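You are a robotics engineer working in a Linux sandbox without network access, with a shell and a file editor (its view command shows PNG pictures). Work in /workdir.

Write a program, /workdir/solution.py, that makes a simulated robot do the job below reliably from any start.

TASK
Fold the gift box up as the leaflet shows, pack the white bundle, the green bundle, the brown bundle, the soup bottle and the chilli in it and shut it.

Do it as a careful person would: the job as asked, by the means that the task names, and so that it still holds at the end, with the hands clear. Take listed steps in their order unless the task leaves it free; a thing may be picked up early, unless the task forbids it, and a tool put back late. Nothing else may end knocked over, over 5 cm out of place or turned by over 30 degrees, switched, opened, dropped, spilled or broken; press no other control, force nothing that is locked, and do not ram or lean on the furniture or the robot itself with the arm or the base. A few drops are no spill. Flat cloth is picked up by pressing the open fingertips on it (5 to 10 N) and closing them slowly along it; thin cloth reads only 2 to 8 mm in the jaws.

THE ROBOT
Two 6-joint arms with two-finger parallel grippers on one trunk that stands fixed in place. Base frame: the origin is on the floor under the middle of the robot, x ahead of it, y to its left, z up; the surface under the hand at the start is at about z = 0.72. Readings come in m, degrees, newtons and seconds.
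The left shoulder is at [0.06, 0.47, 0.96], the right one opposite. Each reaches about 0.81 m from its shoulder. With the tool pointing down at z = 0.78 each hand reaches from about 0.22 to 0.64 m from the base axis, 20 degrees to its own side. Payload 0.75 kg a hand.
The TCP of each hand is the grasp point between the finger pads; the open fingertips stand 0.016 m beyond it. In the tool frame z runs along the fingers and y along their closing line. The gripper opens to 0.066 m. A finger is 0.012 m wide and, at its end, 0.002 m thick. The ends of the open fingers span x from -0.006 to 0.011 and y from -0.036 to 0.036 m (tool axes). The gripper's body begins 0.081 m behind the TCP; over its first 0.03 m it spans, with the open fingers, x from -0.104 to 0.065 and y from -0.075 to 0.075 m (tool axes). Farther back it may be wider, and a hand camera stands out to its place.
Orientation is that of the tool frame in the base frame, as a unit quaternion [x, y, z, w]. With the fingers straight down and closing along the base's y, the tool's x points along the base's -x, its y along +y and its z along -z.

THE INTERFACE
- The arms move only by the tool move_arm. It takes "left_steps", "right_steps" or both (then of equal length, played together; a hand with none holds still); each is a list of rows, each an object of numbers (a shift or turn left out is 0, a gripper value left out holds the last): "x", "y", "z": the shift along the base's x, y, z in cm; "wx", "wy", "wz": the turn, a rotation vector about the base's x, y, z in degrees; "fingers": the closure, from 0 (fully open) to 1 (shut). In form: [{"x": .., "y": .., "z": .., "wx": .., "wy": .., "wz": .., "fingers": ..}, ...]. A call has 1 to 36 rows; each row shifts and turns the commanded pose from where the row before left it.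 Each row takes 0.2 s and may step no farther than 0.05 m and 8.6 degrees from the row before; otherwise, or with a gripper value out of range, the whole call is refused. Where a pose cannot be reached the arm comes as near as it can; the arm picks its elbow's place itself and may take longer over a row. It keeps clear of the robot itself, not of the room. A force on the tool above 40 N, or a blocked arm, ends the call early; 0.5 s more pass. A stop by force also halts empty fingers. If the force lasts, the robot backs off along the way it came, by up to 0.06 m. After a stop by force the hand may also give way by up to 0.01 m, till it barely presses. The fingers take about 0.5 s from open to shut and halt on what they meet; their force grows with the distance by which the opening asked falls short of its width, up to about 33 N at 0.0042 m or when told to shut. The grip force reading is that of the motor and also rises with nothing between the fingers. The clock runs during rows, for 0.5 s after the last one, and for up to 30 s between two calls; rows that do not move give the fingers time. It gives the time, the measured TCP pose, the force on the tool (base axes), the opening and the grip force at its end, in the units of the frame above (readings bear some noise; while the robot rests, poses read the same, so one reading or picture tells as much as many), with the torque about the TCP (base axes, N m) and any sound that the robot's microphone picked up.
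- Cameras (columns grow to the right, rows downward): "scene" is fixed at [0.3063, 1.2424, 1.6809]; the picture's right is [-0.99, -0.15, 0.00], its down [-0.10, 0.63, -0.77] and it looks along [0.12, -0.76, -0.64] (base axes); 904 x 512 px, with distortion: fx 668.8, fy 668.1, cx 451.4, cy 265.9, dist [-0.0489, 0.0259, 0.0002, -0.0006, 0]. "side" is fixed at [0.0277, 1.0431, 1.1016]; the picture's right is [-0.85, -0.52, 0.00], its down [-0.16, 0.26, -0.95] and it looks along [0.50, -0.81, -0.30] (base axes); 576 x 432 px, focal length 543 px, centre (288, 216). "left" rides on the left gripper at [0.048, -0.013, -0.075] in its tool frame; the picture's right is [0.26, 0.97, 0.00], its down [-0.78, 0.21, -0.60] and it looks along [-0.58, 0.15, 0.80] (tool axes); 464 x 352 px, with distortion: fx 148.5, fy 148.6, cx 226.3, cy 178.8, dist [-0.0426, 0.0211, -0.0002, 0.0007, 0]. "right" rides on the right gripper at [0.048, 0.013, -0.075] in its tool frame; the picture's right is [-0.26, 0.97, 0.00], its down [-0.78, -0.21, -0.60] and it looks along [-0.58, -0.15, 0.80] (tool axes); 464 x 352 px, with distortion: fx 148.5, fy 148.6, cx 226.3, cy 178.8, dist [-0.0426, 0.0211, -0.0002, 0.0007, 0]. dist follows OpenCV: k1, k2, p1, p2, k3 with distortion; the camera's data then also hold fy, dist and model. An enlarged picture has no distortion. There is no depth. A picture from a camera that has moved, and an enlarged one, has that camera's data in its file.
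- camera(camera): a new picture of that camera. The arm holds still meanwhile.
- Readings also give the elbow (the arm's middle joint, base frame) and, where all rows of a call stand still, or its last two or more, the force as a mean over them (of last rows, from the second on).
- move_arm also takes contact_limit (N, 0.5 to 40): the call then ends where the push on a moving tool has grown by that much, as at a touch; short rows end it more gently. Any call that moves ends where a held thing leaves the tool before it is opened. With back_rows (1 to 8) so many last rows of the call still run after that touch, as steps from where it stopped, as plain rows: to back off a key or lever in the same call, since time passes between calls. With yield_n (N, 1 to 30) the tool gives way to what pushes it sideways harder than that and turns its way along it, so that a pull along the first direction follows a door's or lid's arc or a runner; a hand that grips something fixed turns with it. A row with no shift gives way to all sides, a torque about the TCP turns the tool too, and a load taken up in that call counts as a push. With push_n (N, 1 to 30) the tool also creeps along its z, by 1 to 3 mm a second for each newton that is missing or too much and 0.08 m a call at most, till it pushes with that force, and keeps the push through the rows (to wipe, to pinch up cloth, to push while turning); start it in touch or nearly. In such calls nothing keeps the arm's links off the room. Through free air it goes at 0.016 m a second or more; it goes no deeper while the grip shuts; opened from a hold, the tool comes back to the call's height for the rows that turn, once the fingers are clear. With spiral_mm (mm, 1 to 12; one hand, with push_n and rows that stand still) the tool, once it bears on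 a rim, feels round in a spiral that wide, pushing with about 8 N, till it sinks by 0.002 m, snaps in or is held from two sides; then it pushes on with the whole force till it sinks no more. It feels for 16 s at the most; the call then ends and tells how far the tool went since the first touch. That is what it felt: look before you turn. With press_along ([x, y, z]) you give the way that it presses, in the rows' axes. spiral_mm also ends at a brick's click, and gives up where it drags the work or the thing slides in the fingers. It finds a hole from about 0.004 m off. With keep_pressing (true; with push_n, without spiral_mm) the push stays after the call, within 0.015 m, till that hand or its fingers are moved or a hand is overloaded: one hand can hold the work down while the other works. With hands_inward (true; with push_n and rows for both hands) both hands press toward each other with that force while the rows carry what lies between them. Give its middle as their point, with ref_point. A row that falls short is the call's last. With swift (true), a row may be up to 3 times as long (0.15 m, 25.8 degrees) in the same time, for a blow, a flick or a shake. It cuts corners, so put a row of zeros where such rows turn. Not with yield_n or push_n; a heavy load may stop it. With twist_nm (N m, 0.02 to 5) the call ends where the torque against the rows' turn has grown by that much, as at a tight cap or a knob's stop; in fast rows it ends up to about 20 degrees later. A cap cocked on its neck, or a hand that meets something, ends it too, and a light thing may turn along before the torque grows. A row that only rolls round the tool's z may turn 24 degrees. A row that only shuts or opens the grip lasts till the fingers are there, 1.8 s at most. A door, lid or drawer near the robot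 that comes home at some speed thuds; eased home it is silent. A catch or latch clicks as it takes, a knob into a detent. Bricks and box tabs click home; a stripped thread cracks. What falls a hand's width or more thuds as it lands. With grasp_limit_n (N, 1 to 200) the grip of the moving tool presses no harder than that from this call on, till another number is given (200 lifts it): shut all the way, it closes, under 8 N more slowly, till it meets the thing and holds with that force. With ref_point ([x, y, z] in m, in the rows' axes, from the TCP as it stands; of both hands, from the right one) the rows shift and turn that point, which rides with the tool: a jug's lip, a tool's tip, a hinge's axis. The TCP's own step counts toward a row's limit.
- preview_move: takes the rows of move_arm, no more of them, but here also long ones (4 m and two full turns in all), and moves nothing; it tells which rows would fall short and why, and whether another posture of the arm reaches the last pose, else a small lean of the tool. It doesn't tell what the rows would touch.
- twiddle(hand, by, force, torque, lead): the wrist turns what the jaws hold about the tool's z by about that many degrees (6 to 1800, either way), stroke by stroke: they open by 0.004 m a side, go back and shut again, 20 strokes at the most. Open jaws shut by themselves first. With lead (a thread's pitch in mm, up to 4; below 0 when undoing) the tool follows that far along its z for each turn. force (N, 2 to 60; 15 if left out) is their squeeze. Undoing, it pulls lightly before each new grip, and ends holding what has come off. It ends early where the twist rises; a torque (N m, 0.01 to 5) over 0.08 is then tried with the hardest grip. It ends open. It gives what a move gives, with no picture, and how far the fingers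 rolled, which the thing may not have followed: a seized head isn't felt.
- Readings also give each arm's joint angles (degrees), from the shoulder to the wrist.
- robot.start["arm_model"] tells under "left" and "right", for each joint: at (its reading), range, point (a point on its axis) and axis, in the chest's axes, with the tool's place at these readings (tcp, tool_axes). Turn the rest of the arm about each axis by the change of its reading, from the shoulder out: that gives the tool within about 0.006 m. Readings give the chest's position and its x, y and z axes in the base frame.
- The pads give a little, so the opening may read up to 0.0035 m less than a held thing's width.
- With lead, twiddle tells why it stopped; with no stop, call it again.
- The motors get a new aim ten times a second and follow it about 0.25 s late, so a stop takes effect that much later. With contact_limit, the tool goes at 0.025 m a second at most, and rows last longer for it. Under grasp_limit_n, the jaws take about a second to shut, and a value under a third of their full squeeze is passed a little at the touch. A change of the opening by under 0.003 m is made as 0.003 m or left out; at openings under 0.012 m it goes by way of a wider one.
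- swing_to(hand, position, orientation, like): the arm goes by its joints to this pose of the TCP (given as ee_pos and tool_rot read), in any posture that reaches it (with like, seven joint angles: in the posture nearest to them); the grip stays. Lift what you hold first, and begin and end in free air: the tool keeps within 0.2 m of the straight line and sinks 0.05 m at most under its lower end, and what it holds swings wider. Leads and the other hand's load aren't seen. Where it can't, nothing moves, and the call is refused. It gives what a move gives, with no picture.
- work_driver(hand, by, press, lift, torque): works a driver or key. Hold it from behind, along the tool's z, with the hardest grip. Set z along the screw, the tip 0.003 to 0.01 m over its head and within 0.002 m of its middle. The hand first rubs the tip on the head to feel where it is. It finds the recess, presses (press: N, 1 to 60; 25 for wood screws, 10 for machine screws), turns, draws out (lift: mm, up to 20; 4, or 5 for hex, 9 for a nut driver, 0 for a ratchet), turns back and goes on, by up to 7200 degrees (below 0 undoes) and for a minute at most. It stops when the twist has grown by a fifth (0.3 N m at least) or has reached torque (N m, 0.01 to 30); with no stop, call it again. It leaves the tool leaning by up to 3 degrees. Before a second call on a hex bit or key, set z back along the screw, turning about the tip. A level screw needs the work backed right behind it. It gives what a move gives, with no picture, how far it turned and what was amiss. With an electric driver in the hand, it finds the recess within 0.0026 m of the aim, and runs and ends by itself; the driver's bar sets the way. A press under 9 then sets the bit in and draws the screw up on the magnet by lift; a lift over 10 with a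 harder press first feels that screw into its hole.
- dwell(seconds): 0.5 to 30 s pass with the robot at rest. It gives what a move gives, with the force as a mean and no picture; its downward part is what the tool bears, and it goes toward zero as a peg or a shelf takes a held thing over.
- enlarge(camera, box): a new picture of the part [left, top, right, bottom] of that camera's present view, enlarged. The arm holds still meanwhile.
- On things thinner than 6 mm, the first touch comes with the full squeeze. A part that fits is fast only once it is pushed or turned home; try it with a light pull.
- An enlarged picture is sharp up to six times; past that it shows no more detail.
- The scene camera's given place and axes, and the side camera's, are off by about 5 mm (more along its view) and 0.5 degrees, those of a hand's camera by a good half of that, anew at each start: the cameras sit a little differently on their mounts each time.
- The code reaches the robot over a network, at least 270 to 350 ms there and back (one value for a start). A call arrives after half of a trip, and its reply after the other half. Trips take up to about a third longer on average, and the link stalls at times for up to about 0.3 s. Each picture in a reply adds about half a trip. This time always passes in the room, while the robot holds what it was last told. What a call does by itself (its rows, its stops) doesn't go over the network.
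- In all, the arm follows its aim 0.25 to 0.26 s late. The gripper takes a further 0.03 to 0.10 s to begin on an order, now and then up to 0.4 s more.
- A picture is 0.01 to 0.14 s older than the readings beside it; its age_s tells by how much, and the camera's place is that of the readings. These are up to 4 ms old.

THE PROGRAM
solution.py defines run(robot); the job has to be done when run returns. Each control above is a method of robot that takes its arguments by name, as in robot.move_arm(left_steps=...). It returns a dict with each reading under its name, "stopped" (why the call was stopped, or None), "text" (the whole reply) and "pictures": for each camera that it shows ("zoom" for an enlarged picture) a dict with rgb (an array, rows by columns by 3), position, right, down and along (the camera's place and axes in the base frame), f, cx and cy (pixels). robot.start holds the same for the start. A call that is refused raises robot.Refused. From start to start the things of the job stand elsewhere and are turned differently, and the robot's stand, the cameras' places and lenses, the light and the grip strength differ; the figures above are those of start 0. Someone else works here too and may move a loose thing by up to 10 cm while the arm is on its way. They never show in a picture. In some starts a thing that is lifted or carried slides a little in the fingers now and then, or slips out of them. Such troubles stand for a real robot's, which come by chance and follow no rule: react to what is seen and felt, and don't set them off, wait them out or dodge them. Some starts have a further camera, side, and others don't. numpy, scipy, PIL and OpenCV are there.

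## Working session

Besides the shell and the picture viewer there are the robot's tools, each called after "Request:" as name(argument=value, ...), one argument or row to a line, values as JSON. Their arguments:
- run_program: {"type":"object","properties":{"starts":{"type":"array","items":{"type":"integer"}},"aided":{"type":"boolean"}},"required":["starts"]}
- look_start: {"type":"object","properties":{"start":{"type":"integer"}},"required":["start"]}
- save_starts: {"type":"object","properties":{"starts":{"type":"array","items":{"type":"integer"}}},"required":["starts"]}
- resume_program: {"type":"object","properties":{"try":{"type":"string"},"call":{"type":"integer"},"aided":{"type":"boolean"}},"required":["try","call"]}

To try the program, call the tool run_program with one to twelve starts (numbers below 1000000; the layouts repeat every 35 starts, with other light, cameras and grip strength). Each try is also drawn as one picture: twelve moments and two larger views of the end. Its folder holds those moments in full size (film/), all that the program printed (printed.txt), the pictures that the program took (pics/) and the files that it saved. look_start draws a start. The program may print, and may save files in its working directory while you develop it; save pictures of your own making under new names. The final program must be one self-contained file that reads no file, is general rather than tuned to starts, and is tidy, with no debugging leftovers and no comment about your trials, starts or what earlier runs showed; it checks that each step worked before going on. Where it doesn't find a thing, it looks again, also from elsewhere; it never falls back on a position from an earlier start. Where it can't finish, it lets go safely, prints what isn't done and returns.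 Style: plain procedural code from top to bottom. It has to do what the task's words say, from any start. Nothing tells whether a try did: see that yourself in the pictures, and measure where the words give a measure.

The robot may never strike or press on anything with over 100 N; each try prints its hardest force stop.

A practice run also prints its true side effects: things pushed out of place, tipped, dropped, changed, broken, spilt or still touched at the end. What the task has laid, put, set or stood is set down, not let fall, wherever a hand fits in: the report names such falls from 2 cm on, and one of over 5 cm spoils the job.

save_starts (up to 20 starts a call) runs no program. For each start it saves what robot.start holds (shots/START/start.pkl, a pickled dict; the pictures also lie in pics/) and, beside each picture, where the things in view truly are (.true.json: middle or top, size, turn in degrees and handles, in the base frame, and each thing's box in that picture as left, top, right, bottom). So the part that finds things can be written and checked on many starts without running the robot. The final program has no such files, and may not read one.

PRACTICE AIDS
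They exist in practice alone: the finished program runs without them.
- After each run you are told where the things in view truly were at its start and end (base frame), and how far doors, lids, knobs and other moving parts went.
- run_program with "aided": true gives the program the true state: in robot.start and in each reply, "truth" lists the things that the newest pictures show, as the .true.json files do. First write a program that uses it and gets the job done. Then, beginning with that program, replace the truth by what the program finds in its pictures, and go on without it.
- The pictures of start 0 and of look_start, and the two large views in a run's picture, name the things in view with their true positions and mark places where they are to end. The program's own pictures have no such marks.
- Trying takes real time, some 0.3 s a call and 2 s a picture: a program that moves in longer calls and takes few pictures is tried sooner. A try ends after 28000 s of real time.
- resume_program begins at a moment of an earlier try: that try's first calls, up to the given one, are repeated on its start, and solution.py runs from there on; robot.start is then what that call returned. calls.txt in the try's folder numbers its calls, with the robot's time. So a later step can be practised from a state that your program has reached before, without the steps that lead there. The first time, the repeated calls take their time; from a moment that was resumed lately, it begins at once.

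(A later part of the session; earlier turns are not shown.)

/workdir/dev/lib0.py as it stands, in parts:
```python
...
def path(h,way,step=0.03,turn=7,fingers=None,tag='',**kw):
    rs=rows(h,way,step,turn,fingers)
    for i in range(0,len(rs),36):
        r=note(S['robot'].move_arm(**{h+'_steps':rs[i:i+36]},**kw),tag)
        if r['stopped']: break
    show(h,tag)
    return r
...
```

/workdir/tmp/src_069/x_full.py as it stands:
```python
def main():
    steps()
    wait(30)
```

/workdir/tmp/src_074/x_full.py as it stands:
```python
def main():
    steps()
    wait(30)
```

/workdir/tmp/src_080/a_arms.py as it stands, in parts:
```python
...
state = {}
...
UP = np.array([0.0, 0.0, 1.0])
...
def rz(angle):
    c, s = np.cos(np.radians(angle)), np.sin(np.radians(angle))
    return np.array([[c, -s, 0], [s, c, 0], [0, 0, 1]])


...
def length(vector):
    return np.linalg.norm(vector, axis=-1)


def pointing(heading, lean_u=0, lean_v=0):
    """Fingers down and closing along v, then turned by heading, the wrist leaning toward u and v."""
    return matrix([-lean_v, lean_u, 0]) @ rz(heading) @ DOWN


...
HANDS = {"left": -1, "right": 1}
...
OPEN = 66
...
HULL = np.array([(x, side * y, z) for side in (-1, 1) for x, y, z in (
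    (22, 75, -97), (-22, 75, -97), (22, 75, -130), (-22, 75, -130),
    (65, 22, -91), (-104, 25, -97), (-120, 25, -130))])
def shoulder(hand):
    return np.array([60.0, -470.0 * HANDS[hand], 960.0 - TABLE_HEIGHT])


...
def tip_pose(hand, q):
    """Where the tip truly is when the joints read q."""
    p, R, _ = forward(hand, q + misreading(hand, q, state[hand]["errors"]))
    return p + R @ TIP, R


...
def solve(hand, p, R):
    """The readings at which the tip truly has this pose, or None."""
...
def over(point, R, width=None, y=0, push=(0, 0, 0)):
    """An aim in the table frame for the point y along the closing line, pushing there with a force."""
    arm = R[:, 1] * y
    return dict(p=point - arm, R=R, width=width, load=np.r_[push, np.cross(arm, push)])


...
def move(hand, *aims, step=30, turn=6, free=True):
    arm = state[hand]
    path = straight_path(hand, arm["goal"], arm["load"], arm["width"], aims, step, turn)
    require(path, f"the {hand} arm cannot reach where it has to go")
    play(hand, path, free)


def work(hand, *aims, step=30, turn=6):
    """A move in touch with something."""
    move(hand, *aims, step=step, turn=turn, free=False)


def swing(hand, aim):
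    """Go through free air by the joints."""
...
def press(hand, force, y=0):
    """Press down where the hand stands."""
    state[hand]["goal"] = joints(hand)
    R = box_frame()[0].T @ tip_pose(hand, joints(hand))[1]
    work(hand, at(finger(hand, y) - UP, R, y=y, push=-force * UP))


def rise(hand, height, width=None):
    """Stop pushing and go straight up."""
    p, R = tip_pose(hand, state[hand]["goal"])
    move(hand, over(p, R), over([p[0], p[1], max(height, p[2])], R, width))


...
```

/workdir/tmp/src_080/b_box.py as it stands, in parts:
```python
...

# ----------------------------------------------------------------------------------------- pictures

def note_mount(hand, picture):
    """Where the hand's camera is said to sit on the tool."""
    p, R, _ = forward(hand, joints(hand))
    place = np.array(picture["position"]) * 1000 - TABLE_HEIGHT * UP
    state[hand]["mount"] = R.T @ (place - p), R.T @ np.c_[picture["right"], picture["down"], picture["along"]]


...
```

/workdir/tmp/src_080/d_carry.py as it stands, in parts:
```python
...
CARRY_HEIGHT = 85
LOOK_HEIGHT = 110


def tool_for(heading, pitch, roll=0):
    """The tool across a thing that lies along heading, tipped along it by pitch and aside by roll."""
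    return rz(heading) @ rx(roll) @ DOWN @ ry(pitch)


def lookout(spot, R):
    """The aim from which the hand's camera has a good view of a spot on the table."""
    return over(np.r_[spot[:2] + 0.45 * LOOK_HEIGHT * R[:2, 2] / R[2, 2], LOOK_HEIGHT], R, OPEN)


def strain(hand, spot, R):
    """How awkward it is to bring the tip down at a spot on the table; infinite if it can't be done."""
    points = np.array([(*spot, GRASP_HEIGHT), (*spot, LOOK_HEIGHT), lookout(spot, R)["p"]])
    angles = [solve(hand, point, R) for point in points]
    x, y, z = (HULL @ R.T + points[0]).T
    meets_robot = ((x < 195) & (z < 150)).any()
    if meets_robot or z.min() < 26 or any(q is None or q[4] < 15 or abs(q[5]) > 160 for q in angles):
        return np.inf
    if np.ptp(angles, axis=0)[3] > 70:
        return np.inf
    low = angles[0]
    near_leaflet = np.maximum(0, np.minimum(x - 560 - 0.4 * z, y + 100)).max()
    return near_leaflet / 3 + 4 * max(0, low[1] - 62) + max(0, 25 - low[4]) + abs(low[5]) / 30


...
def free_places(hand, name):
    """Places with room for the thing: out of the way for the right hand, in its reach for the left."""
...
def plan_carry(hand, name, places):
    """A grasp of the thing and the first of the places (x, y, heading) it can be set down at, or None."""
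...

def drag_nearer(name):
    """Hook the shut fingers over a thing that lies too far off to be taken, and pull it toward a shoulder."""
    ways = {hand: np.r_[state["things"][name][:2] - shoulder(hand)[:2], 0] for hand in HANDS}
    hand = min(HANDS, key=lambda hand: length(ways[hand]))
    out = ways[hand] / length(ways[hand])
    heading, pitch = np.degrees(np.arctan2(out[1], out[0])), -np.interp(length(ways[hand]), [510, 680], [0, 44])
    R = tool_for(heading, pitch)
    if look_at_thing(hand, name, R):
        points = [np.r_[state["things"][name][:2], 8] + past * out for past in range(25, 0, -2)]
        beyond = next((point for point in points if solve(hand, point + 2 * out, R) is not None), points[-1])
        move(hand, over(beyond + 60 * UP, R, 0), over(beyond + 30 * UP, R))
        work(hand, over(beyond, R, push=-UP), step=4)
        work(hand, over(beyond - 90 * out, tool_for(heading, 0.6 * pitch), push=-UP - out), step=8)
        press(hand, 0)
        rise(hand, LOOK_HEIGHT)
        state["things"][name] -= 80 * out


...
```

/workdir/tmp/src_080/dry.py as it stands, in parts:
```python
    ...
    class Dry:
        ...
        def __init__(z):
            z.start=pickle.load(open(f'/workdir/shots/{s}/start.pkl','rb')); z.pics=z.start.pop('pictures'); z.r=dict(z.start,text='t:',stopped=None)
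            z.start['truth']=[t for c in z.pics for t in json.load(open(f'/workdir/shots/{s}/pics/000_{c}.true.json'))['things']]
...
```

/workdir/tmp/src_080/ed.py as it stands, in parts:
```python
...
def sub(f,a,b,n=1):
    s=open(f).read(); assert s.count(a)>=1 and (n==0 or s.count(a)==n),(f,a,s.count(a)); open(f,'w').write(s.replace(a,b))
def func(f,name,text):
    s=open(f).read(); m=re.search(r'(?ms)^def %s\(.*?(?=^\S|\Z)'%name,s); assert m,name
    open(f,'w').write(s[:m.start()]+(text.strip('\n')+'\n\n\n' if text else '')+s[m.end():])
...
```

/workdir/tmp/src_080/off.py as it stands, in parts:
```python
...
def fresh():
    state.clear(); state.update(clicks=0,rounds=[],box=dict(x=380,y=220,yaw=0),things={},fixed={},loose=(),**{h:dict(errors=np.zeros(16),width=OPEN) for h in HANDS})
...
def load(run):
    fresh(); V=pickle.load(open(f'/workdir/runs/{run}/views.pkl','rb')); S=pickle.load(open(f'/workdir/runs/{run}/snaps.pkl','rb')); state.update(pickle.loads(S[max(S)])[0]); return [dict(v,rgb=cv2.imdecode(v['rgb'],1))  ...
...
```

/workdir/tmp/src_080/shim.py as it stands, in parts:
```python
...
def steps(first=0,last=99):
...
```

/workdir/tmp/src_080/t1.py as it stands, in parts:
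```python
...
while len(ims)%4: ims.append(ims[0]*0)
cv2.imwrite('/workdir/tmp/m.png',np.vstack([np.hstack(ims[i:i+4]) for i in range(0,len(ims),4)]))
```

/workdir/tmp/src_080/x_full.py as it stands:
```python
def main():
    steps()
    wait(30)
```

```bash
cd /workdir/src && cat off.py | head -30; cat > t10.py <<'EOF'
import pickle,re,glob,numpy as np
exec(''.join(open(f).read() for f in sorted(glob.glob('/workdir/src/[a-e]_*.py'))))
np.set_printoptions(suppress=True,linewidth=200,precision=1)
out=pickle.load(open('/workdir/runs/083_start30/prev.pkl','rb')); data=[]; import collections; C=collections.Counter()
for y,z,R,t in out:
    m=re.search(r"\(row (\d+): (.*?); short by ([\d.]+) m",t)
    C[m.group(2) if m else t[:60]]+=1
    if m and 'body' in m.group(2) and int(m.group(1))>3: data.append((300-5*(int(m.group(1))-3)+2.5,y,z,R))
print(C,len(data))
if __name__=='__main__':
  rows=[]
  for x,y,z,R in data:
    H=HULL@R.T+[x,y,z]; i=H[:,0].argmin()
    rows.append((z,x,y,H[i,0],H[i,2],*R[0]*100,*R[2]*100))
  rows=np.array(sorted(rows)); print(rows[::3].round().astype(int))
EOF
python3 t10.py
```

```text
import pickle,glob,json,time,sys,os
for f in sorted(glob.glob('/workdir/src/[a-e]_*.py')): exec(compile(open(f).read(),f,'exec'))
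sys.path.insert(0,'/workdir/dev'); from mont import mont
np.set_printoptions(suppress=True,linewidth=200,precision=1)
def fresh():
    state.clear(); state.update(clicks=0,rounds=[],box=dict(x=380,y=220,yaw=0),things={},fixed={},loose=(),**{h:dict(errors=np.zeros(16),width=OPEN) for h in HANDS})
def draw(view,box,k=2,im=None,col=(0,0,255)):
    if im is None: im=cv2.resize(view['rgb'][...,::-1],None,fx=k,fy=k,interpolation=cv2.INTER_CUBIC)
    for q in project(view,rims(box)[0]): cv2.circle(im,tuple(map(int,(q*k-.5)*16)),8,col,-1,cv2.LINE_AA,4)
    return im
def load(run):
    fresh(); V=pickle.load(open(f'/workdir/runs/{run}/views.pkl','rb')); S=pickle.load(open(f'/workdir/runs/{run}/snaps.pkl','rb')); state.update(pickle.loads(S[max(S)])[0]); return [dict(v,rgb=cv2.imdecode(v['rgb'],1)) if v['rgb'].ndim<3 else v for v in V]
exec(''.join(l for l in re.findall(r'(?ms)^(TRUE =.*?\n|SHORT =.*?\n|def true_box.*?return b\n)',open('/workdir/src/shim.py').read())))
Counter({"the arm would meet the robot's body": 238, 'joint 6 at its end (1 is at the shoulder)': 19, "the arm can't take that pose from this posture": 2, 'joint 4 at its end (1 is at the shoulder)': 1}) 224
[[   9  172 -441  178  120   22  -72  -66  -61   44  -67]
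 [   9  172 -137  136  143   82  -15  -55  -57  -14  -81]
 [   9  182 -279  169  131   31   78  -54  -30  -46  -84]
 [   9  192  -56  160  129  -35  -85  -40   15   37  -92]
 [   9  198 -122  159  109   51  -78  -36   -2   41  -91]
 [   9  202 -109  162  125  -58  -76  -30  -16   46  -87]
 [   9  208 -394  166  126   31  -89  -33  -13   30  -94]
 [   9  212 -105  169  107  -97   -1  -22   22  -17  -96]
 [   9  218 -127  171  124  -48   83  -27    9  -27  -96]
 [   9  222 -244  166  107  -98   15  -11   11   -2  -99]
 [   9  222  -45  170  110  -68   72  -16   21   -2  -98]
 [   9  228 -246  135  148   75  -65  -11   -6   10  -99]
 [   9  232 -334  176  119   44  -87  -20  -12   16  -98]
 [   9  232 -171  169  115  -56   82  -11   -1  -14  -99]
 [   9  232  -94  172  115   38  -91  -17  -19   10  -98]
 [   9  238  -98  174   89  -11  -98  -14  -55   18  -81]
 [   9  242 -454  166  138  -75  -65    9  -17    7  -98]
 [   9  242  -93  168  103   66  -73  -18   24   43  -87]
 [   9  248 -225  166  133  -62   79    7  -40  -24  -88]
 [   9  252 -371  136  144   96   28   -4   -8   12  -99]
 [   9  258 -248  158  132   77  -64   -7    8   20  -98]
 [   9  258 -182  166  108   65  -76   -4   24   26  -93]
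 [   9  262 -114  162  115  -60   77   22  -58  -22  -79]
 [   9  268  -90  161  114  -73   58   36  -61  -31  -73]
 [   9  278 -309  172  114   24  -94   22   31  -14  -94]
 [   9  278 -201  171  111    4  -97   25   19  -24  -95]
 [   9  282 -364  169  110   73  -68    7   23   15  -96]
 [   9  282 -147  166  102  -49   79   36  -57    2  -82]
 [   9  288 -140  166   99   24  -89   38   24  -32  -92]
 [   9  292 -259  160  129   98  -20    8    7   -5 -100]
 [  40  178 -376  167  182   68  -26  -69  -61   32  -72]
 [  40  182 -422  155  149  -90  -20  -39   31   33  -89]
 [  40  188 -121  158  146  -78  -51  -36   24   28  -93]
 [  40  192 -169  152  145   58   72  -39   -7  -43  -90]
 [  40  192  -31  146  134  -87  -43  -22    2   41  -91]
 [  40  198  -79  108  192   92  -32  -22  -29  -20  -93]
 [  40  202 -272  143  139  -54   83  -15  -44  -43  -79]
 [  40  208 -430  146  130  -90  -42   -7   24  -36  -90]
 [  40  212 -515  167  148  -33   90  -30  -30  -40  -87]
 [  40  212 -355  150  147  -63  -77   -9  -24   31  -92]
 [  40  218 -226  154  145  -66  -74   -7  -32   37  -87]
 [  40  218  -46  146  126  -93  -38    3    8  -28  -96]
 [  40  228  -84  115  147   66  -74   11   17    1  -98]
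 [  40  238 -168  122  176   82  -57    2  -19  -31  -93]
 [  40  248 -466  161  110  -95  -20   22  -16  -26  -95]
 [  40  248 -242  162  160   33  -94    6  -23  -14  -96]
 [  40  248  -32  154  104  -90   30   31  -23   27  -94]
 [  40  272 -100  165  123  -78  -44   44  -30  -34  -89]
 [  40  278 -424  141  152   90   42   14   -8   47  -88]
 [  85  182 -515  166  208   11  -85  -52  -27   47  -84]
 [  85  182 -458  146  201    0   94  -35  -41  -32  -86]
 [  85  182 -390  121  181 -100   -4   -5    4   18  -98]
 [  85  182 -181  146  187  -82   49  -30   15  -33  -93]
 [  85  188 -447  144  181  -84  -49  -24    6   37  -93]
 [  85  188 -428  125  216   72  -62  -31   -2   42  -91]
 [  85  188 -259  138  194  -32   91  -27   33  -16  -93]
 [  85  188 -186  124  175  -93   35   -5   -6  -28  -96]
 [  85  188  -45  140  199    9  -96  -27   -2   27  -96]
 [  85  192 -326  137  196  -68   72  -13  -23  -38  -90]
 [  85  192 -258  105  213   72  -68  -13    3   22  -98]
 [  85  192  -92  121  185   17  -98   -6  -30    1  -95]
 [  85  198 -357  119  214   -3 -100    2    5   -3 -100]
 [  85  198  -92   51  184   97  -17   20   24   27  -93]
 [  85  202 -330  119  152  -95  -26   17   -3  -49  -87]
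 [  85  202  -56  105  234   68  -73   -2  -27  -22  -94]
 [  85  208 -190   73  200   92   38   11   -5   40  -91]
 [  85  208  -86  110  191  -71   66   25  -14   21  -97]
 [  85  212 -465  147  161  -27   96  -12  -64  -27  -72]
 [  85  212 -325  133  200   31  -95    1  -43  -15  -89]
 [  85  212 -195  105  186  -18  -95   24  -30  -18  -94]
 [  85  218 -230  110  177  -75   53   39  -28   28  -92]
 [  85  222 -134   97  169  -16  -89   42   19  -45  -87]
 [  85  232 -519  153  165  -88  -45   14    0  -29  -96]
 [  85  252 -351  139  182   27   91   30   32   21  -92]
 [  85  272 -477  156  182   22   92   33   11   31  -94]]
```

```bash
cd /workdir/src && cat ed.py && python3 - <<'EOF'
exec(open('ed.py').read())
func(D,'drag_nearer','''def drag_into_reach(name):
    """Hook the shut fingers over a thing that can't be taken: pull it off the trunk, or toward a shoulder."""
    ways = {hand: np.r_[state["things"][name][:2] - shoulder(hand)[:2], 0] for hand in HANDS}
    hand = min(HANDS, key=lambda hand: length(ways[hand]))
    if state["things"][name][0] < TRUNK + 100:
        heading, pitch = 165 * HANDS[hand], -38
    else:
        heading = np.degrees(np.arctan2(ways[hand][1], ways[hand][0]))
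        pitch = -np.interp(length(ways[hand]), [510, 680], [0, 44])
    R, out = tool_for(heading, pitch), rz(heading)[:, 0]
    if look_at_thing(hand, name, R):
        points = [np.r_[state["things"][name][:2], 8] + past * out for past in range(31, 0, -2)]
        beyond = next((point for point in points
                       if point[0] > TRUNK - 10 and solve(hand, point + 2 * out, R) is not None), points[-1])
        move(hand, over(beyond + 60 * UP, R, 0), over(beyond + 30 * UP, R))
        work(hand, over(beyond, R, push=-UP), step=4)
        work(hand, over(beyond - 95 * out, tool_for(heading, 0.6 * pitch), push=-UP - out), step=8)
        press(hand, 0)
        rise(hand, LOOK_HEIGHT)
        state["things"][name] -= 80 * out
''')
sub(D,'drag_nearer(name)','drag_into_reach(name)')
sub(D,'(x < 195)','(x < TRUNK)')
sub(D,'LOOK_HEIGHT = 110\n','LOOK_HEIGHT = 110\nTRUNK = 195  # the x from which a low hand is well clear of the robot\'s trunk\n')
EOF
cat > t11.py <<'EOF'
exec(open('off.py').read())
import multiprocessing as mp
fresh(); state['box']=dict(x=380,y=400,yaw=0)
def play(hand,path,free):
    q,load,w=path[-1]; state[hand].update(goal=q,load=load,width=w)
    for q,_,_ in path:
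        p,R=tip_pose(hand,q); H=HULL@R.T+p; m=H[H[:,2]<135,0]; LOG.append(m.min() if len(m) else 999)
def joints(h): return state[h]['goal']
def look_at_thing(hand,name,R): swing(hand,lookout(state['things'][name],R)); return True
def one(a):
    global LOG; LOG=[]
    name,x,y,yaw=a; state['things']={name:np.array([x,y,yaw],float)}
    for h in HANDS: state[h].update(goal=solve(h,np.array((360,30-330*HANDS[h],170.)),pointing(45*HANDS[h])),load=np.zeros(6),width=OPEN)
    for k in range(3):
        for h in('right','left'):
            if plan_carry(h,name,free_places(h,name)): return '.' if k==0 and h=='right' else 'l' if k==0 else 'dD'[k-1] if min(LOG)>185 else 'b'
        try: drag_into_reach(name)
        except Trouble: return 'X'
    return '?'
if __name__=='__main__':
    xs=[205,220,235,250,265,280,300,340,400,480,560,620,660,700]; ys=list(range(-520,241,40))
    with mp.Pool() as P:
        for name,yaws in (('brown bundle',(0,30,60,90,120,150)),('chilli',(0,))):
            res=np.array(P.map(one,[(name,x,y,w) for x in xs for w in yaws for y in ys],8)).reshape(len(xs),len(yaws),-1)
            print(name,yaws)
            for x,r in zip(xs,res): print(x,' '.join(''.join(q) for q in r))
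EOF
nproc; time OMP_NUM_THREADS=1 OPENBLAS_NUM_THREADS=1 python3 t11.py
```

```text
import re
def sub(f,a,b,n=1):
    s=open(f).read(); assert s.count(a)>=1 and (n==0 or s.count(a)==n),(f,a,s.count(a)); open(f,'w').write(s.replace(a,b))
def func(f,name,text):
    s=open(f).read(); m=re.search(r'(?ms)^def %s\(.*?(?=^\S|\Z)'%name,s); assert m,name
    open(f,'w').write(s[:m.start()]+(text.strip('\n')+'\n\n\n' if text else '')+s[m.end():])
A,B,C,D,E='a_arms.py b_box.py c_find.py d_carry.py e_fold.py'.split()
2
brown bundle (0, 30, 60, 90, 120, 150)
205 XXXdd..........lllll ....dddddd...lllllll XXXddddddddddddddddd XXXddddddddddddddddd XXXddddddddddddddddd ................lddd
220 ...............lllll ...............lllll .......dddllllllllll XXXddddddddddddddddd .................ddd ................llll
235 ................llll ................llll ..............llllll XXXddddddddddddddddd ..................ll ................llll
250 .................lll .................lll ................llll ..................ll ..................ll .................lll
265 .................lll .................lll ..................ll ...................l ..................ll .................lll
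280 .................lll ..................ll ..................ll ...................l ..................ll .................lll
300 .................lll ..................ll ...................l ...................l ..................ll .................lll
340 .................lll ..................ll ..................ll ..................ll .................lll ................llll
400 ................llll .................lll ..................ll .................lll ................llll ................llll
480 ...............lllll ................llll ................llll ................llll ...............lllll ..............llllll
560 ..............llllll ...............lllll ...............lllll ..............llllll ............llllllll .............lllllll
620 .............Xllllll .............Xddllll .............Xdddlll ............dXdlllll ..........dddXllllll ...........ddXllllll
660 ...........dXXXdllll ............XXXddlll ...........dXXXddddl .........dddXXXdddll ........ddddXXXdllll ..........ddXXXlllll
700 ..........XXXXXXXlll ..........XXXXXXXddl .........dXXXXXXXddd .....dddddXXXXXXXddd ......ddddXXXXXXXdll ........ddXXXXXXXlll
chilli (0,)
205 XXXddddd........llld
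220 XXXdddd.........llll
235 ..................ll
250 ..................ll
265 .................lll
280 ...................l
300 ..................ll
340 ..................ll
400 ..................ll
480 ................llll
560 ..............llllll
620 .............Xllllll
660 ............XXXlllll
700 ..........XXXXXXXlll
real	4m2.287s
user	7m58.489s
sys	0m0.127s
```

```bash
cd /workdir/src && cat > x_in.py <<'EOF'
def main():
    steps(0,2)
EOF
./mk x_in.py
```

```text
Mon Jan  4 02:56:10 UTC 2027
```

Request:
run_program(
  starts=[30,65,100,135],
  aided=true,
)

```text
start 30: the program ran to its end; ended at 390 s after 162 calls; force stops 0; side effects: none; picture: runs/084_start30/film.png
truly, at the start (base frame, m): gift box middle [0.344, 0.232, 0.721], turned -7.0 degrees; white bundle middle [0.494, -0.122, 0.73], turned -1.0 degrees; gift box inside top [0.344, 0.234, 0.723], turned -7.0 degrees; green bundle middle [0.324, -0.028, 0.73], turned -11.0 degrees; brown bundle middle [0.228, -0.24, 0.73], turned -76.0 degrees; soup bottle middle [0.453, -0.254, 0.732], turned 150.0 degrees; chilli middle [0.573, -0.056, 0.733], turned 136.0 degrees; gift box front wall middle [0.33, 0.125, 0.721], turned to -0.0 degrees (shut 90.0, open 0.0); gift box right side middle [0.471, 0.216, 0.721], turned to 0.0 degrees (shut 90.0, open 0.0); gift box wall top middle [0.326, 0.095, 0.721], turned to -0.0 degrees (shut 90.0, open 0.0); gift box right front ear middle [0.457, 0.11, 0.721], turned to -0.0 degrees (shut 90.0, open 0.0); gift box inner wall middle [0.322, 0.066, 0.721], turned to -0.0 degrees (shut 90.0, open 0.0); gift box back wall middle [0.357, 0.34, 0.721], turned to -0.0 degrees (shut 90.0, open 0.0); gift box left side middle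 [0.216, 0.249, 0.721], turned to 0.0 degrees (shut 90.0, open 0.0); gift box right back ear middle [0.484, 0.323, 0.721], turned to 0.0 degrees (shut 90.0, open 0.0); gift box left front ear middle [0.203, 0.142, 0.721], turned to -0.0 degrees (shut 90.0, open 0.0)
truly, at the end (base frame, m): gift box middle [0.344, 0.232, 0.721], turned -7.0 degrees; white bundle middle [0.494, -0.55, 0.73], turned -89.0 degrees; gift box inside top [0.344, 0.234, 0.723], turned -7.0 degrees; green bundle middle [0.435, -0.55, 0.73], turned -89.0 degrees; brown bundle middle [0.315, -0.551, 0.731], turned -90.0 degrees; soup bottle middle [0.374, -0.551, 0.732], turned 91.0 degrees; chilli middle [0.373, -0.462, 0.733], turned -163.0 degrees; gift box back wall middle [0.357, 0.34, 0.721], turned to -0.0 degrees (shut 90.0, open 0.0); gift box lid middle [0.37, 0.442, 0.721], turned to 0.0 degrees (shut 90.0, open 0.0); gift box right back ear middle [0.484, 0.323, 0.721], turned to 0.0 degrees (shut 90.0, open 0.0); gift box left back ear middle [0.23, 0.355, 0.721], turned to 0.0 degrees (shut 90.0, open 0.0); gift box right lid wing middle [0.487, 0.431, 0.721], turned to 0.0 degrees (shut 90.0, open 0.0); gift box left lid wing middle [0.254, 0.46, 0.721], turned to 0.0 degrees (shut 90.0, open 0.0); gift box right side middle [0.471, 0.216, 0.721], turned to 0.0 degrees (shut 90.0, open 0.0); gift box lid flap middle [0.383, 0.54, 0.721], turned to 0.0 degrees (shut 90.0, open 0.0); gift box left side middle [0.216, 0.249, 0.721], turned to 0.0 degrees (shut 90.0, open 0.0)
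truly, parts that move: gift box front wall turns from 90 (shut) to 0 (open) degrees: -0 at the start, -0 to -0 on the way, -0 at the end; gift box right side turns from 90 (shut) to 0 (open) degrees: 0 at the start, 0 to 0 on the way, 0 at the end; gift box wall top turns from 90 (shut) to 0 (open) degrees: -0 at the start, -0 to -0 on the way, -0 at the end; gift box right front ear turns from 90 (shut) to 0 (open) degrees: -0 at the start, -0 to -0 on the way, -0 at the end; gift box inner wall turns from 90 (shut) to 0 (open) degrees: -0 at the start, -0 to -0 on the way, -0 at the end; gift box back wall turns from 90 (shut) to 0 (open) degrees: -0 at the start, -0 to -0 on the way, -0 at the end; gift box left side turns from 90 (shut) to 0 (open) degrees: 0 at the start, 0 to 0 on the way, 0 at the end; gift box right back ear turns from 90 (shut) to 0 (open) degrees: 0 at the start, 0 to 0 on the way, 0 at the end

start 65: the program ran to its end; ended at 368 s after 149 calls; force stops 0; side effects: none; picture: runs/084_start65/film.png
truly, at the start (base frame, m): gift box middle [0.344, 0.232, 0.721], turned -7.0 degrees; white bundle middle [0.494, -0.122, 0.73], turned -1.0 degrees; gift box inside top [0.344, 0.234, 0.723], turned -7.0 degrees; green bundle middle [0.324, -0.028, 0.73], turned -11.0 degrees; brown bundle middle [0.228, -0.24, 0.73], turned -76.0 degrees; soup bottle middle [0.453, -0.254, 0.732], turned 150.0 degrees; chilli middle [0.573, -0.056, 0.733], turned 136.0 degrees; gift box front wall middle [0.33, 0.125, 0.721], turned to -0.0 degrees (shut 90.0, open 0.0); gift box wall top middle [0.326, 0.095, 0.721], turned to -0.0 degrees (shut 90.0, open 0.0); gift box inner wall middle [0.322, 0.066, 0.721], turned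 to -0.0 degrees (shut 90.0, open 0.0); gift box left front ear middle [0.203, 0.142, 0.721], turned to -0.0 degrees (shut 90.0, open 0.0); gift box left side middle [0.216, 0.249, 0.721], turned to 0.0 degrees (shut 90.0, open 0.0); gift box right front ear middle [0.457, 0.11, 0.721], turned to -0.0 degrees (shut 90.0, open 0.0); gift box right side middle [0.471, 0.216, 0.721], turned to 0.0 degrees (shut 90.0, open 0.0); gift box back wall middle [0.357, 0.34, 0.721], turned to -0.0 degrees (shut 90.0, open 0.0); gift box left back ear middle [0.23, 0.355, 0.721], turned to 0.0 degrees (shut 90.0, open 0.0)
truly, at the end (base frame, m): gift box middle [0.344, 0.232, 0.721], turned -7.0 degrees; white bundle middle [0.507, -0.551, 0.73], turned 90.0 degrees; gift box inside top [0.344, 0.234, 0.723], turned -7.0 degrees; green bundle middle [0.448, -0.55, 0.73], turned -90.0 degrees; brown bundle middle [0.313, -0.552, 0.73], turned -90.0 degrees; soup bottle middle [0.387, -0.55, 0.732], turned 90.0 degrees; chilli middle [0.367, -0.462, 0.733], turned -165.0 degrees; gift box back wall middle [0.357, 0.34, 0.721], turned to -0.0 degrees (shut 90.0, open 0.0); gift box lid middle [0.37, 0.442, 0.721], turned to 0.0 degrees (shut 90.0, open 0.0); gift box right back ear middle [0.484, 0.323, 0.721], turned to 0.0 degrees (shut 90.0, open 0.0); gift box left back ear middle [0.23, 0.355, 0.721], turned to 0.0 degrees (shut 90.0, open 0.0); gift box right lid wing middle [0.487, 0.431, 0.721], turned to 0.0 degrees (shut 90.0, open 0.0); gift box left lid wing middle [0.254, 0.46, 0.721], turned to 0.0 degrees (shut 90.0, open 0.0); gift box right side middle [0.471, 0.216, 0.721], turned to 0.0 degrees (shut 90.0, open 0.0); gift box left side middle [0.216, 0.249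, 0.721], turned to 0.0 degrees (shut 90.0, open 0.0); gift box lid flap middle [0.383, 0.54, 0.721], turned to 0.0 degrees (shut 90.0, open 0.0)
truly, parts that move: gift box front wall turns from 90 (shut) to 0 (open) degrees: -0 at the start, -0 to -0 on the way, -0 at the end; gift box wall top turns from 90 (shut) to 0 (open) degrees: -0 at the start, -0 to -0 on the way, -0 at the end; gift box inner wall turns from 90 (shut) to 0 (open) degrees: -0 at the start, -0 to -0 on the way, -0 at the end; gift box left front ear turns from 90 (shut) to 0 (open) degrees: -0 at the start, -0 to -0 on the way, -0 at the end; gift box left side turns from 90 (shut) to 0 (open) degrees: 0 at the start, 0 to 0 on the way, 0 at the end; gift box right front ear turns from 90 (shut) to 0 (open) degrees: -0 at the start, -0 to -0 on the way, -0 at the end; gift box right side turns from 90 (shut) to 0 (open) degrees: 0 at the start, 0 to 0 on the way, 0 at the end; gift box back wall turns from 90 (shut) to 0 (open) degrees: -0 at the start, -0 to -0 on the way, -0 at the end

start 100: the program ran to its end; ended at 330 s after 142 calls; force stops 0; side effects: none; picture: runs/084_start100/film.png
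truly, at the start (base frame, m): gift box middle [0.344, 0.232, 0.721], turned -7.0 degrees; white bundle middle [0.494, -0.122, 0.73], turned -1.0 degrees; gift box inside top [0.344, 0.234, 0.723], turned -7.0 degrees; green bundle middle [0.324, -0.028, 0.73], turned -11.0 degrees; brown bundle middle [0.228, -0.24, 0.73], turned -76.0 degrees; soup bottle middle [0.453, -0.254, 0.732], turned 150.0 degrees; chilli middle [0.573, -0.056, 0.733], turned 136.0 degrees; gift box front wall middle [0.33, 0.125, 0.721], turned to -0.0 degrees (shut 90.0, open 0.0); gift box wall top middle [0.326, 0.095, 0.721], turned to -0.0 degrees (shut 90.0, open 0.0); gift box inner wall middle [0.322, 0.066, 0.721], turned to -0.0 degrees (shut 90.0, open 0.0); gift box right front ear middle [0.457, 0.11, 0.721], turned to -0.0 degrees (shut 90.0, open 0.0); gift box left front ear middle [0.203, 0.142, 0.721], turned to -0.0 degrees (shut 90.0, open 0.0); gift box right side middle [0.471, 0.216, 0.721], turned to 0.0 degrees (shut 90.0, open 0.0); gift box left side middle [0.216, 0.249, 0.721], turned to 0.0 degrees (shut 90.0, open 0.0); gift box back wall middle [0.357, 0.34, 0.721], turned to -0.0 degrees (shut 90.0, open 0.0); gift box right back ear middle [0.484, 0.323, 0.721], turned to 0.0 degrees (shut 90.0, open 0.0)
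truly, at the end (base frame, m): gift box middle [0.344, 0.232, 0.721], turned -7.0 degrees; white bundle middle [0.493, -0.55, 0.73], turned -89.0 degrees; gift box inside top [0.344, 0.234, 0.723], turned -7.0 degrees; green bundle middle [0.432, -0.55, 0.73], turned -89.0 degrees; brown bundle middle [0.312, -0.554, 0.73], turned -90.0 degrees; soup bottle middle [0.373, -0.55, 0.732], turned 90.0 degrees; chilli middle [0.369, -0.446, 0.733], turned -169.0 degrees; gift box back wall middle [0.357, 0.34, 0.721], turned to -0.0 degrees (shut 90.0, open 0.0); gift box lid middle [0.37, 0.442, 0.721], turned to 0.0 degrees (shut 90.0, open 0.0); gift box right back ear middle [0.484, 0.323, 0.721], turned to 0.0 degrees (shut 90.0, open 0.0); gift box left back ear middle [0.23, 0.355, 0.721], turned to 0.0 degrees (shut 90.0, open 0.0); gift box right lid wing middle [0.487, 0.431, 0.721], turned to 0.0 degrees (shut 90.0, open 0.0); gift box left lid wing middle [0.254, 0.46, 0.721], turned to 0.0 degrees (shut 90.0, open 0.0); gift box right side middle [0.471, 0.216, 0.721], turned to 0.0 degrees (shut 90.0, open 0.0); gift box left side middle [0.216, 0.249, 0.721], turned to 0.0 degrees (shut 90.0, open 0.0); gift box lid flap middle [0.383, 0.54, 0.721], turned to 0.0 degrees (shut 90.0, open 0.0)
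truly, parts that move: gift box front wall turns from 90 (shut) to 0 (open) degrees: -0 at the start, -0 to -0 on the way, -0 at the end; gift box wall top turns from 90 (shut) to 0 (open) degrees: -0 at the start, -0 to -0 on the way, -0 at the end; gift box inner wall turns from 90 (shut) to 0 (open) degrees: -0 at the start, -0 to -0 on the way, -0 at the end; gift box right front ear turns from 90 (shut) to 0 (open) degrees: -0 at the start, -0 to -0 on the way, -0 at the end; gift box left front ear turns from 90 (shut) to 0 (open) degrees: -0 at the start, -0 to -0 on the way, -0 at the end; gift box right side turns from 90 (shut) to 0 (open) degrees: 0 at the start, 0 to 0 on the way, 0 at the end; gift box left side turns from 90 (shut) to 0 (open) degrees: 0 at the start, 0 to 0 on the way, 0 at the end; gift box back wall turns from 90 (shut) to 0 (open) degrees: -0 at the start, -0 to -0 on the way, -0 at the end

start 135: the program ran to its end; ended at 362 s after 152 calls; force stops 0; side effects: none; picture: runs/084_start135/film.png
truly, at the start (base frame, m): gift box middle [0.344, 0.232, 0.721], turned -7.0 degrees; white bundle middle [0.494, -0.122, 0.73], turned -1.0 degrees; gift box inside top [0.344, 0.234, 0.723], turned -7.0 degrees; green bundle middle [0.324, -0.028, 0.73], turned -11.0 degrees; brown bundle middle [0.228, -0.24, 0.73], turned -76.0 degrees; soup bottle middle [0.453, -0.254, 0.732], turned 150.0 degrees; chilli middle [0.573, -0.056, 0.733], turned 136.0 degrees; gift box front wall middle [0.33, 0.125, 0.721], turned to -0.0 degrees (shut 90.0, open 0.0); gift box wall top middle [0.326, 0.095, 0.721], turned to -0.0 degrees (shut 90.0, open 0.0); gift box inner wall middle [0.322, 0.066, 0.721],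 turned to -0.0 degrees (shut 90.0, open 0.0); gift box right front ear middle [0.457, 0.11, 0.721], turned to -0.0 degrees (shut 90.0, open 0.0); gift box left front ear middle [0.203, 0.142, 0.721], turned to -0.0 degrees (shut 90.0, open 0.0); gift box right side middle [0.471, 0.216, 0.721], turned to 0.0 degrees (shut 90.0, open 0.0); gift box left side middle [0.216, 0.249, 0.721], turned to 0.0 degrees (shut 90.0, open 0.0); gift box back wall middle [0.357, 0.34, 0.721], turned to -0.0 degrees (shut 90.0, open 0.0); gift box right back ear middle [0.484, 0.323, 0.721], turned to 0.0 degrees (shut 90.0, open 0.0)
truly, at the end (base frame, m): gift box middle [0.344, 0.232, 0.721], turned -7.0 degrees; white bundle middle [0.493, -0.55, 0.73], turned -90.0 degrees; gift box inside top [0.344, 0.234, 0.723], turned -7.0 degrees; green bundle middle [0.433, -0.552, 0.73], turned -90.0 degrees; brown bundle middle [0.311, -0.551, 0.73], turned -90.0 degrees; soup bottle middle [0.373, -0.552, 0.732], turned 90.0 degrees; chilli middle [0.371, -0.461, 0.733], turned -165.0 degrees; gift box back wall middle [0.357, 0.34, 0.721], turned to -0.0 degrees (shut 90.0, open 0.0); gift box lid middle [0.37, 0.442, 0.721], turned to 0.0 degrees (shut 90.0, open 0.0); gift box right back ear middle [0.484, 0.323, 0.721], turned to 0.0 degrees (shut 90.0, open 0.0); gift box left back ear middle [0.23, 0.355, 0.721], turned to 0.0 degrees (shut 90.0, open 0.0); gift box right lid wing middle [0.487, 0.431, 0.721], turned to 0.0 degrees (shut 90.0, open 0.0); gift box left lid wing middle [0.254, 0.46, 0.721], turned to 0.0 degrees (shut 90.0, open 0.0); gift box right side middle [0.471, 0.216, 0.721], turned to 0.0 degrees (shut 90.0, open 0.0); gift box left side middle [0.216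, 0.249, 0.721], turned to 0.0 degrees (shut 90.0, open 0.0); gift box lid flap middle [0.383, 0.54, 0.721], turned to 0.0 degrees (shut 90.0, open 0.0)
truly, parts that move: gift box front wall turns from 90 (shut) to 0 (open) degrees: -0 at the start, -0 to -0 on the way, -0 at the end; gift box wall top turns from 90 (shut) to 0 (open) degrees: -0 at the start, -0 to -0 on the way, -0 at the end; gift box inner wall turns from 90 (shut) to 0 (open) degrees: -0 at the start, -0 to -0 on the way, -0 at the end; gift box right front ear turns from 90 (shut) to 0 (open) degrees: -0 at the start, -0 to -0 on the way, -0 at the end; gift box left front ear turns from 90 (shut) to 0 (open) degrees: -0 at the start, -0 to -0 on the way, -0 at the end; gift box right side turns from 90 (shut) to 0 (open) degrees: 0 at the start, 0 to 0 on the way, 0 at the end; gift box left side turns from 90 (shut) to 0 (open) degrees: 0 at the start, 0 to 0 on the way, 0 at the end; gift box back wall turns from 90 (shut) to 0 (open) degrees: -0 at the start, -0 to -0 on the way, -0 at the end
```

```bash
cd /workdir && for s in 30 65 100 135; do echo "# $s"; grep -E "brown|drag|TROUBLE|FAIL|DONE| ! " runs/084_start$s/out.txt | cut -c1-200; done
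```

```text
# 30
45 survey:9 spot brown bundle [-1.1 -1.   0.5] 0.30@8
59 look_at_t:7 spot brown bundle [-0.6  5.5  0. ] 0.30@8
61 drag_into:15 R(-91 -474 8.4) e(-3 -1 0) f(1 0 0) w0.0 [344,232,-7,t0]
62 drag_into:16 R(5 -489 7.1) e(-1 -3 -1) f(1 1 1) w0.0 
63 drag_into:17 R(9 -489 6.9) e(4 0 1) f(-1 0 -2) w0.0 
64 plan right brown bundle [ 301. -256.  104.] [104.   0.   0.] [ 310. -550.   90.]
67 look_at_t:7 spot brown bundle [-1.1  0.   0. ] 0.30@8
67 plan right brown bundle [ 312. -242.  106.] [106.   0.   0.] [ 310. -550.   90.]
70 look_at_t:7 spot brown bundle [-0.6  0.  -0.5] 0.30@8
83 look_at_t:7 spot brown bundle [-1.1  4.  -0.5] 0.30@8
151 survey:9 spot brown bundle [ 0.4 -3.5  0.5] 0.29@0
DONE 162 t390 {'x': 344, 'y': 232, 'yaw': -7, 'Ba': 0, 'Li': 0, 'Fl': 0, 'FS': 0, 'FBE': 0, 'FW': 0, 'NS': 0, 'NBE': 0, 'NW': 0}
# 65
45 survey:9 spot brown bundle [ 2.4 -2.2  0.5] 0.30@8
59 look_at_t:7 spot brown bundle [2.9 5.3 0.5] 0.30@8
61 drag_into:15 R(-90 -473 9.6) e(-4 -1 2) f(1 0 -2) w0.0 [344,232,-7,t0]
62 drag_into:16 R(10 -489 7.0) e(2 -3 -1) f(0 1 0) w0.0 
63 drag_into:17 R(11 -488 6.6) e(1 1 1) f(0 0 -1) w0.0 
64 plan right brown bundle [ 304. -254.  104.] [104.   0.   0.] [ 310. -550.   90.]
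67 look_at_t:7 spot brown bundle [ 1.9 -0.2 -0.5] 0.30@8
80 look_at_t:7 spot brown bundle [ 3.4  1.3 -0.5] 0.30@8
148 survey:9 spot brown bundle [ 4.9 -5.2  0.5] 0.26@0
DONE 149 t368 {'x': 344, 'y': 232, 'yaw': -7, 'Ba': 0, 'Li': 0, 'Fl': 0, 'FS': 0, 'FBE': 0, 'FW': 0, 'NS': 0, 'NBE': 0, 'NW': 0}
# 100
45 survey:9 spot brown bundle [ 0.3 -2.5  1. ] 0.30@8
49 look_at_t:7 spot brown bundle [1.8 5.  0. ] 0.30@8
51 drag_into:15 R(-85 -474 8.8) e(-1 -1 1) f(0 1 -2) w0.0 [344,232,-7,t0]
52 drag_into:16 R(12 -488 7.0) e(3 -2 -1) f(0 0 1) w0.0 
53 drag_into:17 R(14 -487 5.7) e(1 2 0) f(-1 -1 0) w0.0 
54 plan right brown bundle [ 303. -255.  104.] [104.   0.   0.] [ 310. -550.   90.]
57 look_at_t:7 spot brown bundle [ 0.8 -0.   0. ] 0.30@8
57 plan right brown bundle [ 320. -261.  281.] [461.   0.   0.] [ 310. -550.  450.]
60 look_at_t:7 spot brown bundle [0.8 0.5 0. ] 0.30@8
73 look_at_t:7 spot brown bundle [ 1.8  2.  -0.5] 0.30@8
141 survey:9 spot brown bundle [ 2.3 -4.5  0.5] 0.30@8
DONE 142 t329 {'x': 344, 'y': 232, 'yaw': -7, 'Ba': 0, 'Li': 0, 'Fl': 0, 'FS': 0, 'FBE': 0, 'FW': 0, 'NS': 0, 'NBE': 0, 'NW': 0}
# 135
45 survey:9 spot brown bundle [ 1.7 -1.2  1. ] 0.30@8
49 look_at_t:7 spot brown bundle [1.7 5.3 0. ] 0.30@8
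51 drag_into:15 R(-89 -473 7.7) e(-2 0 0) f(0 -1 -1) w0.0 [344,232,-7,t0]
52 drag_into:16 R(9 -487 6.1) e(2 -1 -2) f(0 0 1) w0.0 
53 drag_into:17 R(10 -486 5.8) e(1 0 1) f(-1 0 -1) w0.0 
54 plan right brown bundle [ 303. -255.  104.] [104.   0.   0.] [ 310. -550.   90.]
57 look_at_t:7 spot brown bundle [ 0.2 -0.7  0. ] 0.30@8
57 plan right brown bundle [ 315. -242.  286.] [466.   0.   0.] [ 310. -550.  450.]
60 look_at_t:7 spot brown bundle [ 0.2 -1.2  0.5] 0.30@8
73 look_at_t:7 spot brown bundle [1.7 2.3 0. ] 0.30@8
141 survey:9 spot brown bundle [ 3.7 -3.7  0.5] 0.26@0
DONE 152 t362 {'x': 344, 'y': 232, 'yaw': -7, 'Ba': 0, 'Li': 0, 'Fl': 0, 'FS': 0, 'FBE': 0, 'FW': 0, 'NS': 0, 'NBE': 0, 'NW': 0}
```

Request:
save_starts(
  starts=[20,21,22,23,24,25,26,27,28,29,30,31],
)

```text
shots/20: start.pkl, pics/000_scene.true.json, pics/000_right.true.json, pics/000_left.true.json, pics/000_side.true.json
shots/21: start.pkl, pics/000_scene.true.json, pics/000_right.true.json, pics/000_left.true.json, pics/000_side.true.json
shots/22: start.pkl, pics/000_scene.true.json, pics/000_right.true.json, pics/000_left.true.json, pics/000_side.true.json
shots/23: start.pkl, pics/000_scene.true.json, pics/000_right.true.json, pics/000_left.true.json, pics/000_side.true.json
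shots/24: start.pkl, pics/000_scene.true.json, pics/000_right.true.json, pics/000_left.true.json, pics/000_side.true.json
shots/25: start.pkl, pics/000_scene.true.json, pics/000_right.true.json, pics/000_left.true.json, pics/000_side.true.json
shots/26: start.pkl, pics/000_scene.true.json, pics/000_right.true.json, pics/000_left.true.json, pics/000_side.true.json
shots/27: start.pkl, pics/000_scene.true.json, pics/000_right.true.json, pics/000_left.true.json, pics/000_side.true.json
shots/28: start.pkl, pics/000_scene.true.json, pics/000_right.true.json, pics/000_left.true.json, pics/000_side.true.json
shots/29: start.pkl, pics/000_scene.true.json, pics/000_right.true.json, pics/000_left.true.json, pics/000_side.true.json
shots/30: start.pkl, pics/000_scene.true.json, pics/000_right.true.json, pics/000_left.true.json, pics/000_side.true.json
shots/31: start.pkl, pics/000_scene.true.json, pics/000_right.true.json, pics/000_left.true.json, pics/000_side.true.json
```

```bash
cd /workdir && cat > tmp/top.py <<'EOF'
import pickle,sys,numpy as np,cv2,json
ims=[]
for s in map(int,sys.argv[1:]):
    P=pickle.load(open(f'shots/{s}/start.pkl','rb'))['pictures']['scene']
    y,x=np.meshgrid(np.arange(1100,-1100,-6.),np.arange(1000,50,-6.))
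    r=(np.stack([x,y,np.full(x.shape,720.)],-1)-np.array(P['position'])*1000)@np.c_[P['right'],P['down'],P['along']]
    d=np.maximum(r[...,2],1); u,v=r[...,0]/d,r[...,1]/d; q=u*u+v*v; k=P.get('dist',[0]*5); g=1+q*(k[0]+q*k[1])
    im=cv2.remap(np.asarray(P['rgb'])[...,::-1],(u*g*P['f']+P['cx']).astype('f'),(v*g*P['f']+P['cy']).astype('f'),cv2.INTER_LINEAR)
    f=lambda X,Y:(int((1100-Y)/6),int((1000-X)/6))
    cv2.rectangle(im,f(295,-635),f(560,-375),(0,0,255),1); cv2.putText(im,str(s),(3,14),0,.5,(0,255,255),1); ims.append(im)
while len(ims)%4: ims.append(ims[0]*0)
cv2.imwrite('tmp/m.png',np.vstack([np.hstack(ims[i:i+4]) for i in range(0,len(ims),4)]))
EOF
python3 tmp/top.py $(seq 0 31)
```

```text
(no output)
```

View /workdir/tmp/m.png

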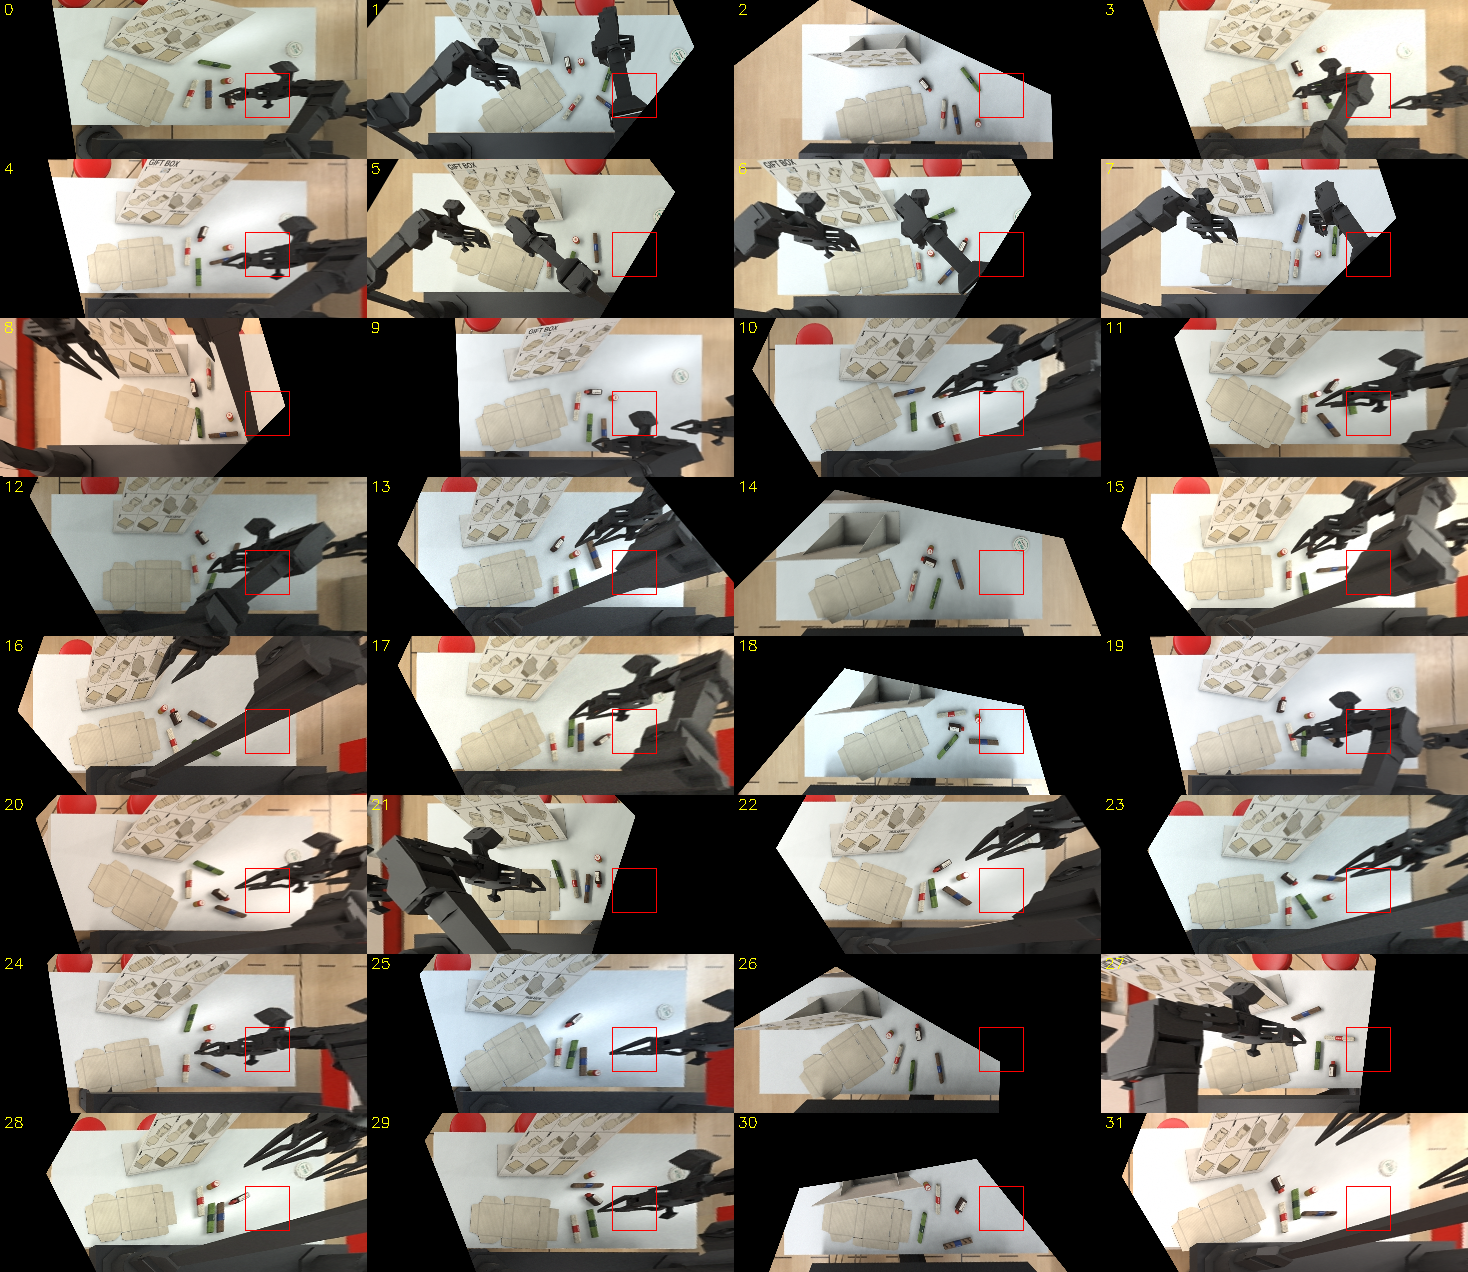

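```bash
cd /workdir/src && ./mk x_full.py && P=TROUBLE python3 dry.py 20 24 26 27 30 6 2>&1 | cut -c1-120
```

```text
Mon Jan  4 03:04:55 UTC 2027

20 DONE 685 t1455 {'x': 375, 'y': 244, 'yaw': -28, 'Fr': 0, 'To': 0, 'In': 0, 'Ba': 0, 'FS': 0, 'FFE': 0, 'NS': 0, 'NBE'

24 DONE 670 t1416 {'x': 332, 'y': 299, 'yaw': 10, 'Fr': 0, 'To': 0, 'In': 0, 'Ba': 0, 'FS': 0, 'FBE': 0, 'FFE': 0, 'NS':

26 DONE 721 t1539 {'x': 378, 'y': 389, 'yaw': 34, 'Fr': 0, 'To': 0, 'In': 0, 'Ba': 0, 'Li': 0, 'NS': 0, 'NBE': 0, 'NFE':

27 DONE 654 t1379 {'x': 355, 'y': 122, 'yaw': 13, 'Fr': 0, 'To': 0, 'In': 0, 'Ba': 0, 'FS': 0, 'FFE': 0, 'NS': 0, 'NBE':

30 DONE 670 t1420 {'x': 344, 'y': 232, 'yaw': -7, 'Fr': 0, 'To': 0, 'In': 0, 'Ba': 0, 'FS': 0, 'FBE': 0, 'FFE': 0, 'NS':

6 DONE 671 t1416 {'x': 362, 'y': 225, 'yaw': 11, 'Fr': 0, 'To': 0, 'In': 0, 'Ba': 0, 'FS': 0, 'FFE': 0, 'NS': 0, 'NBE': 
```

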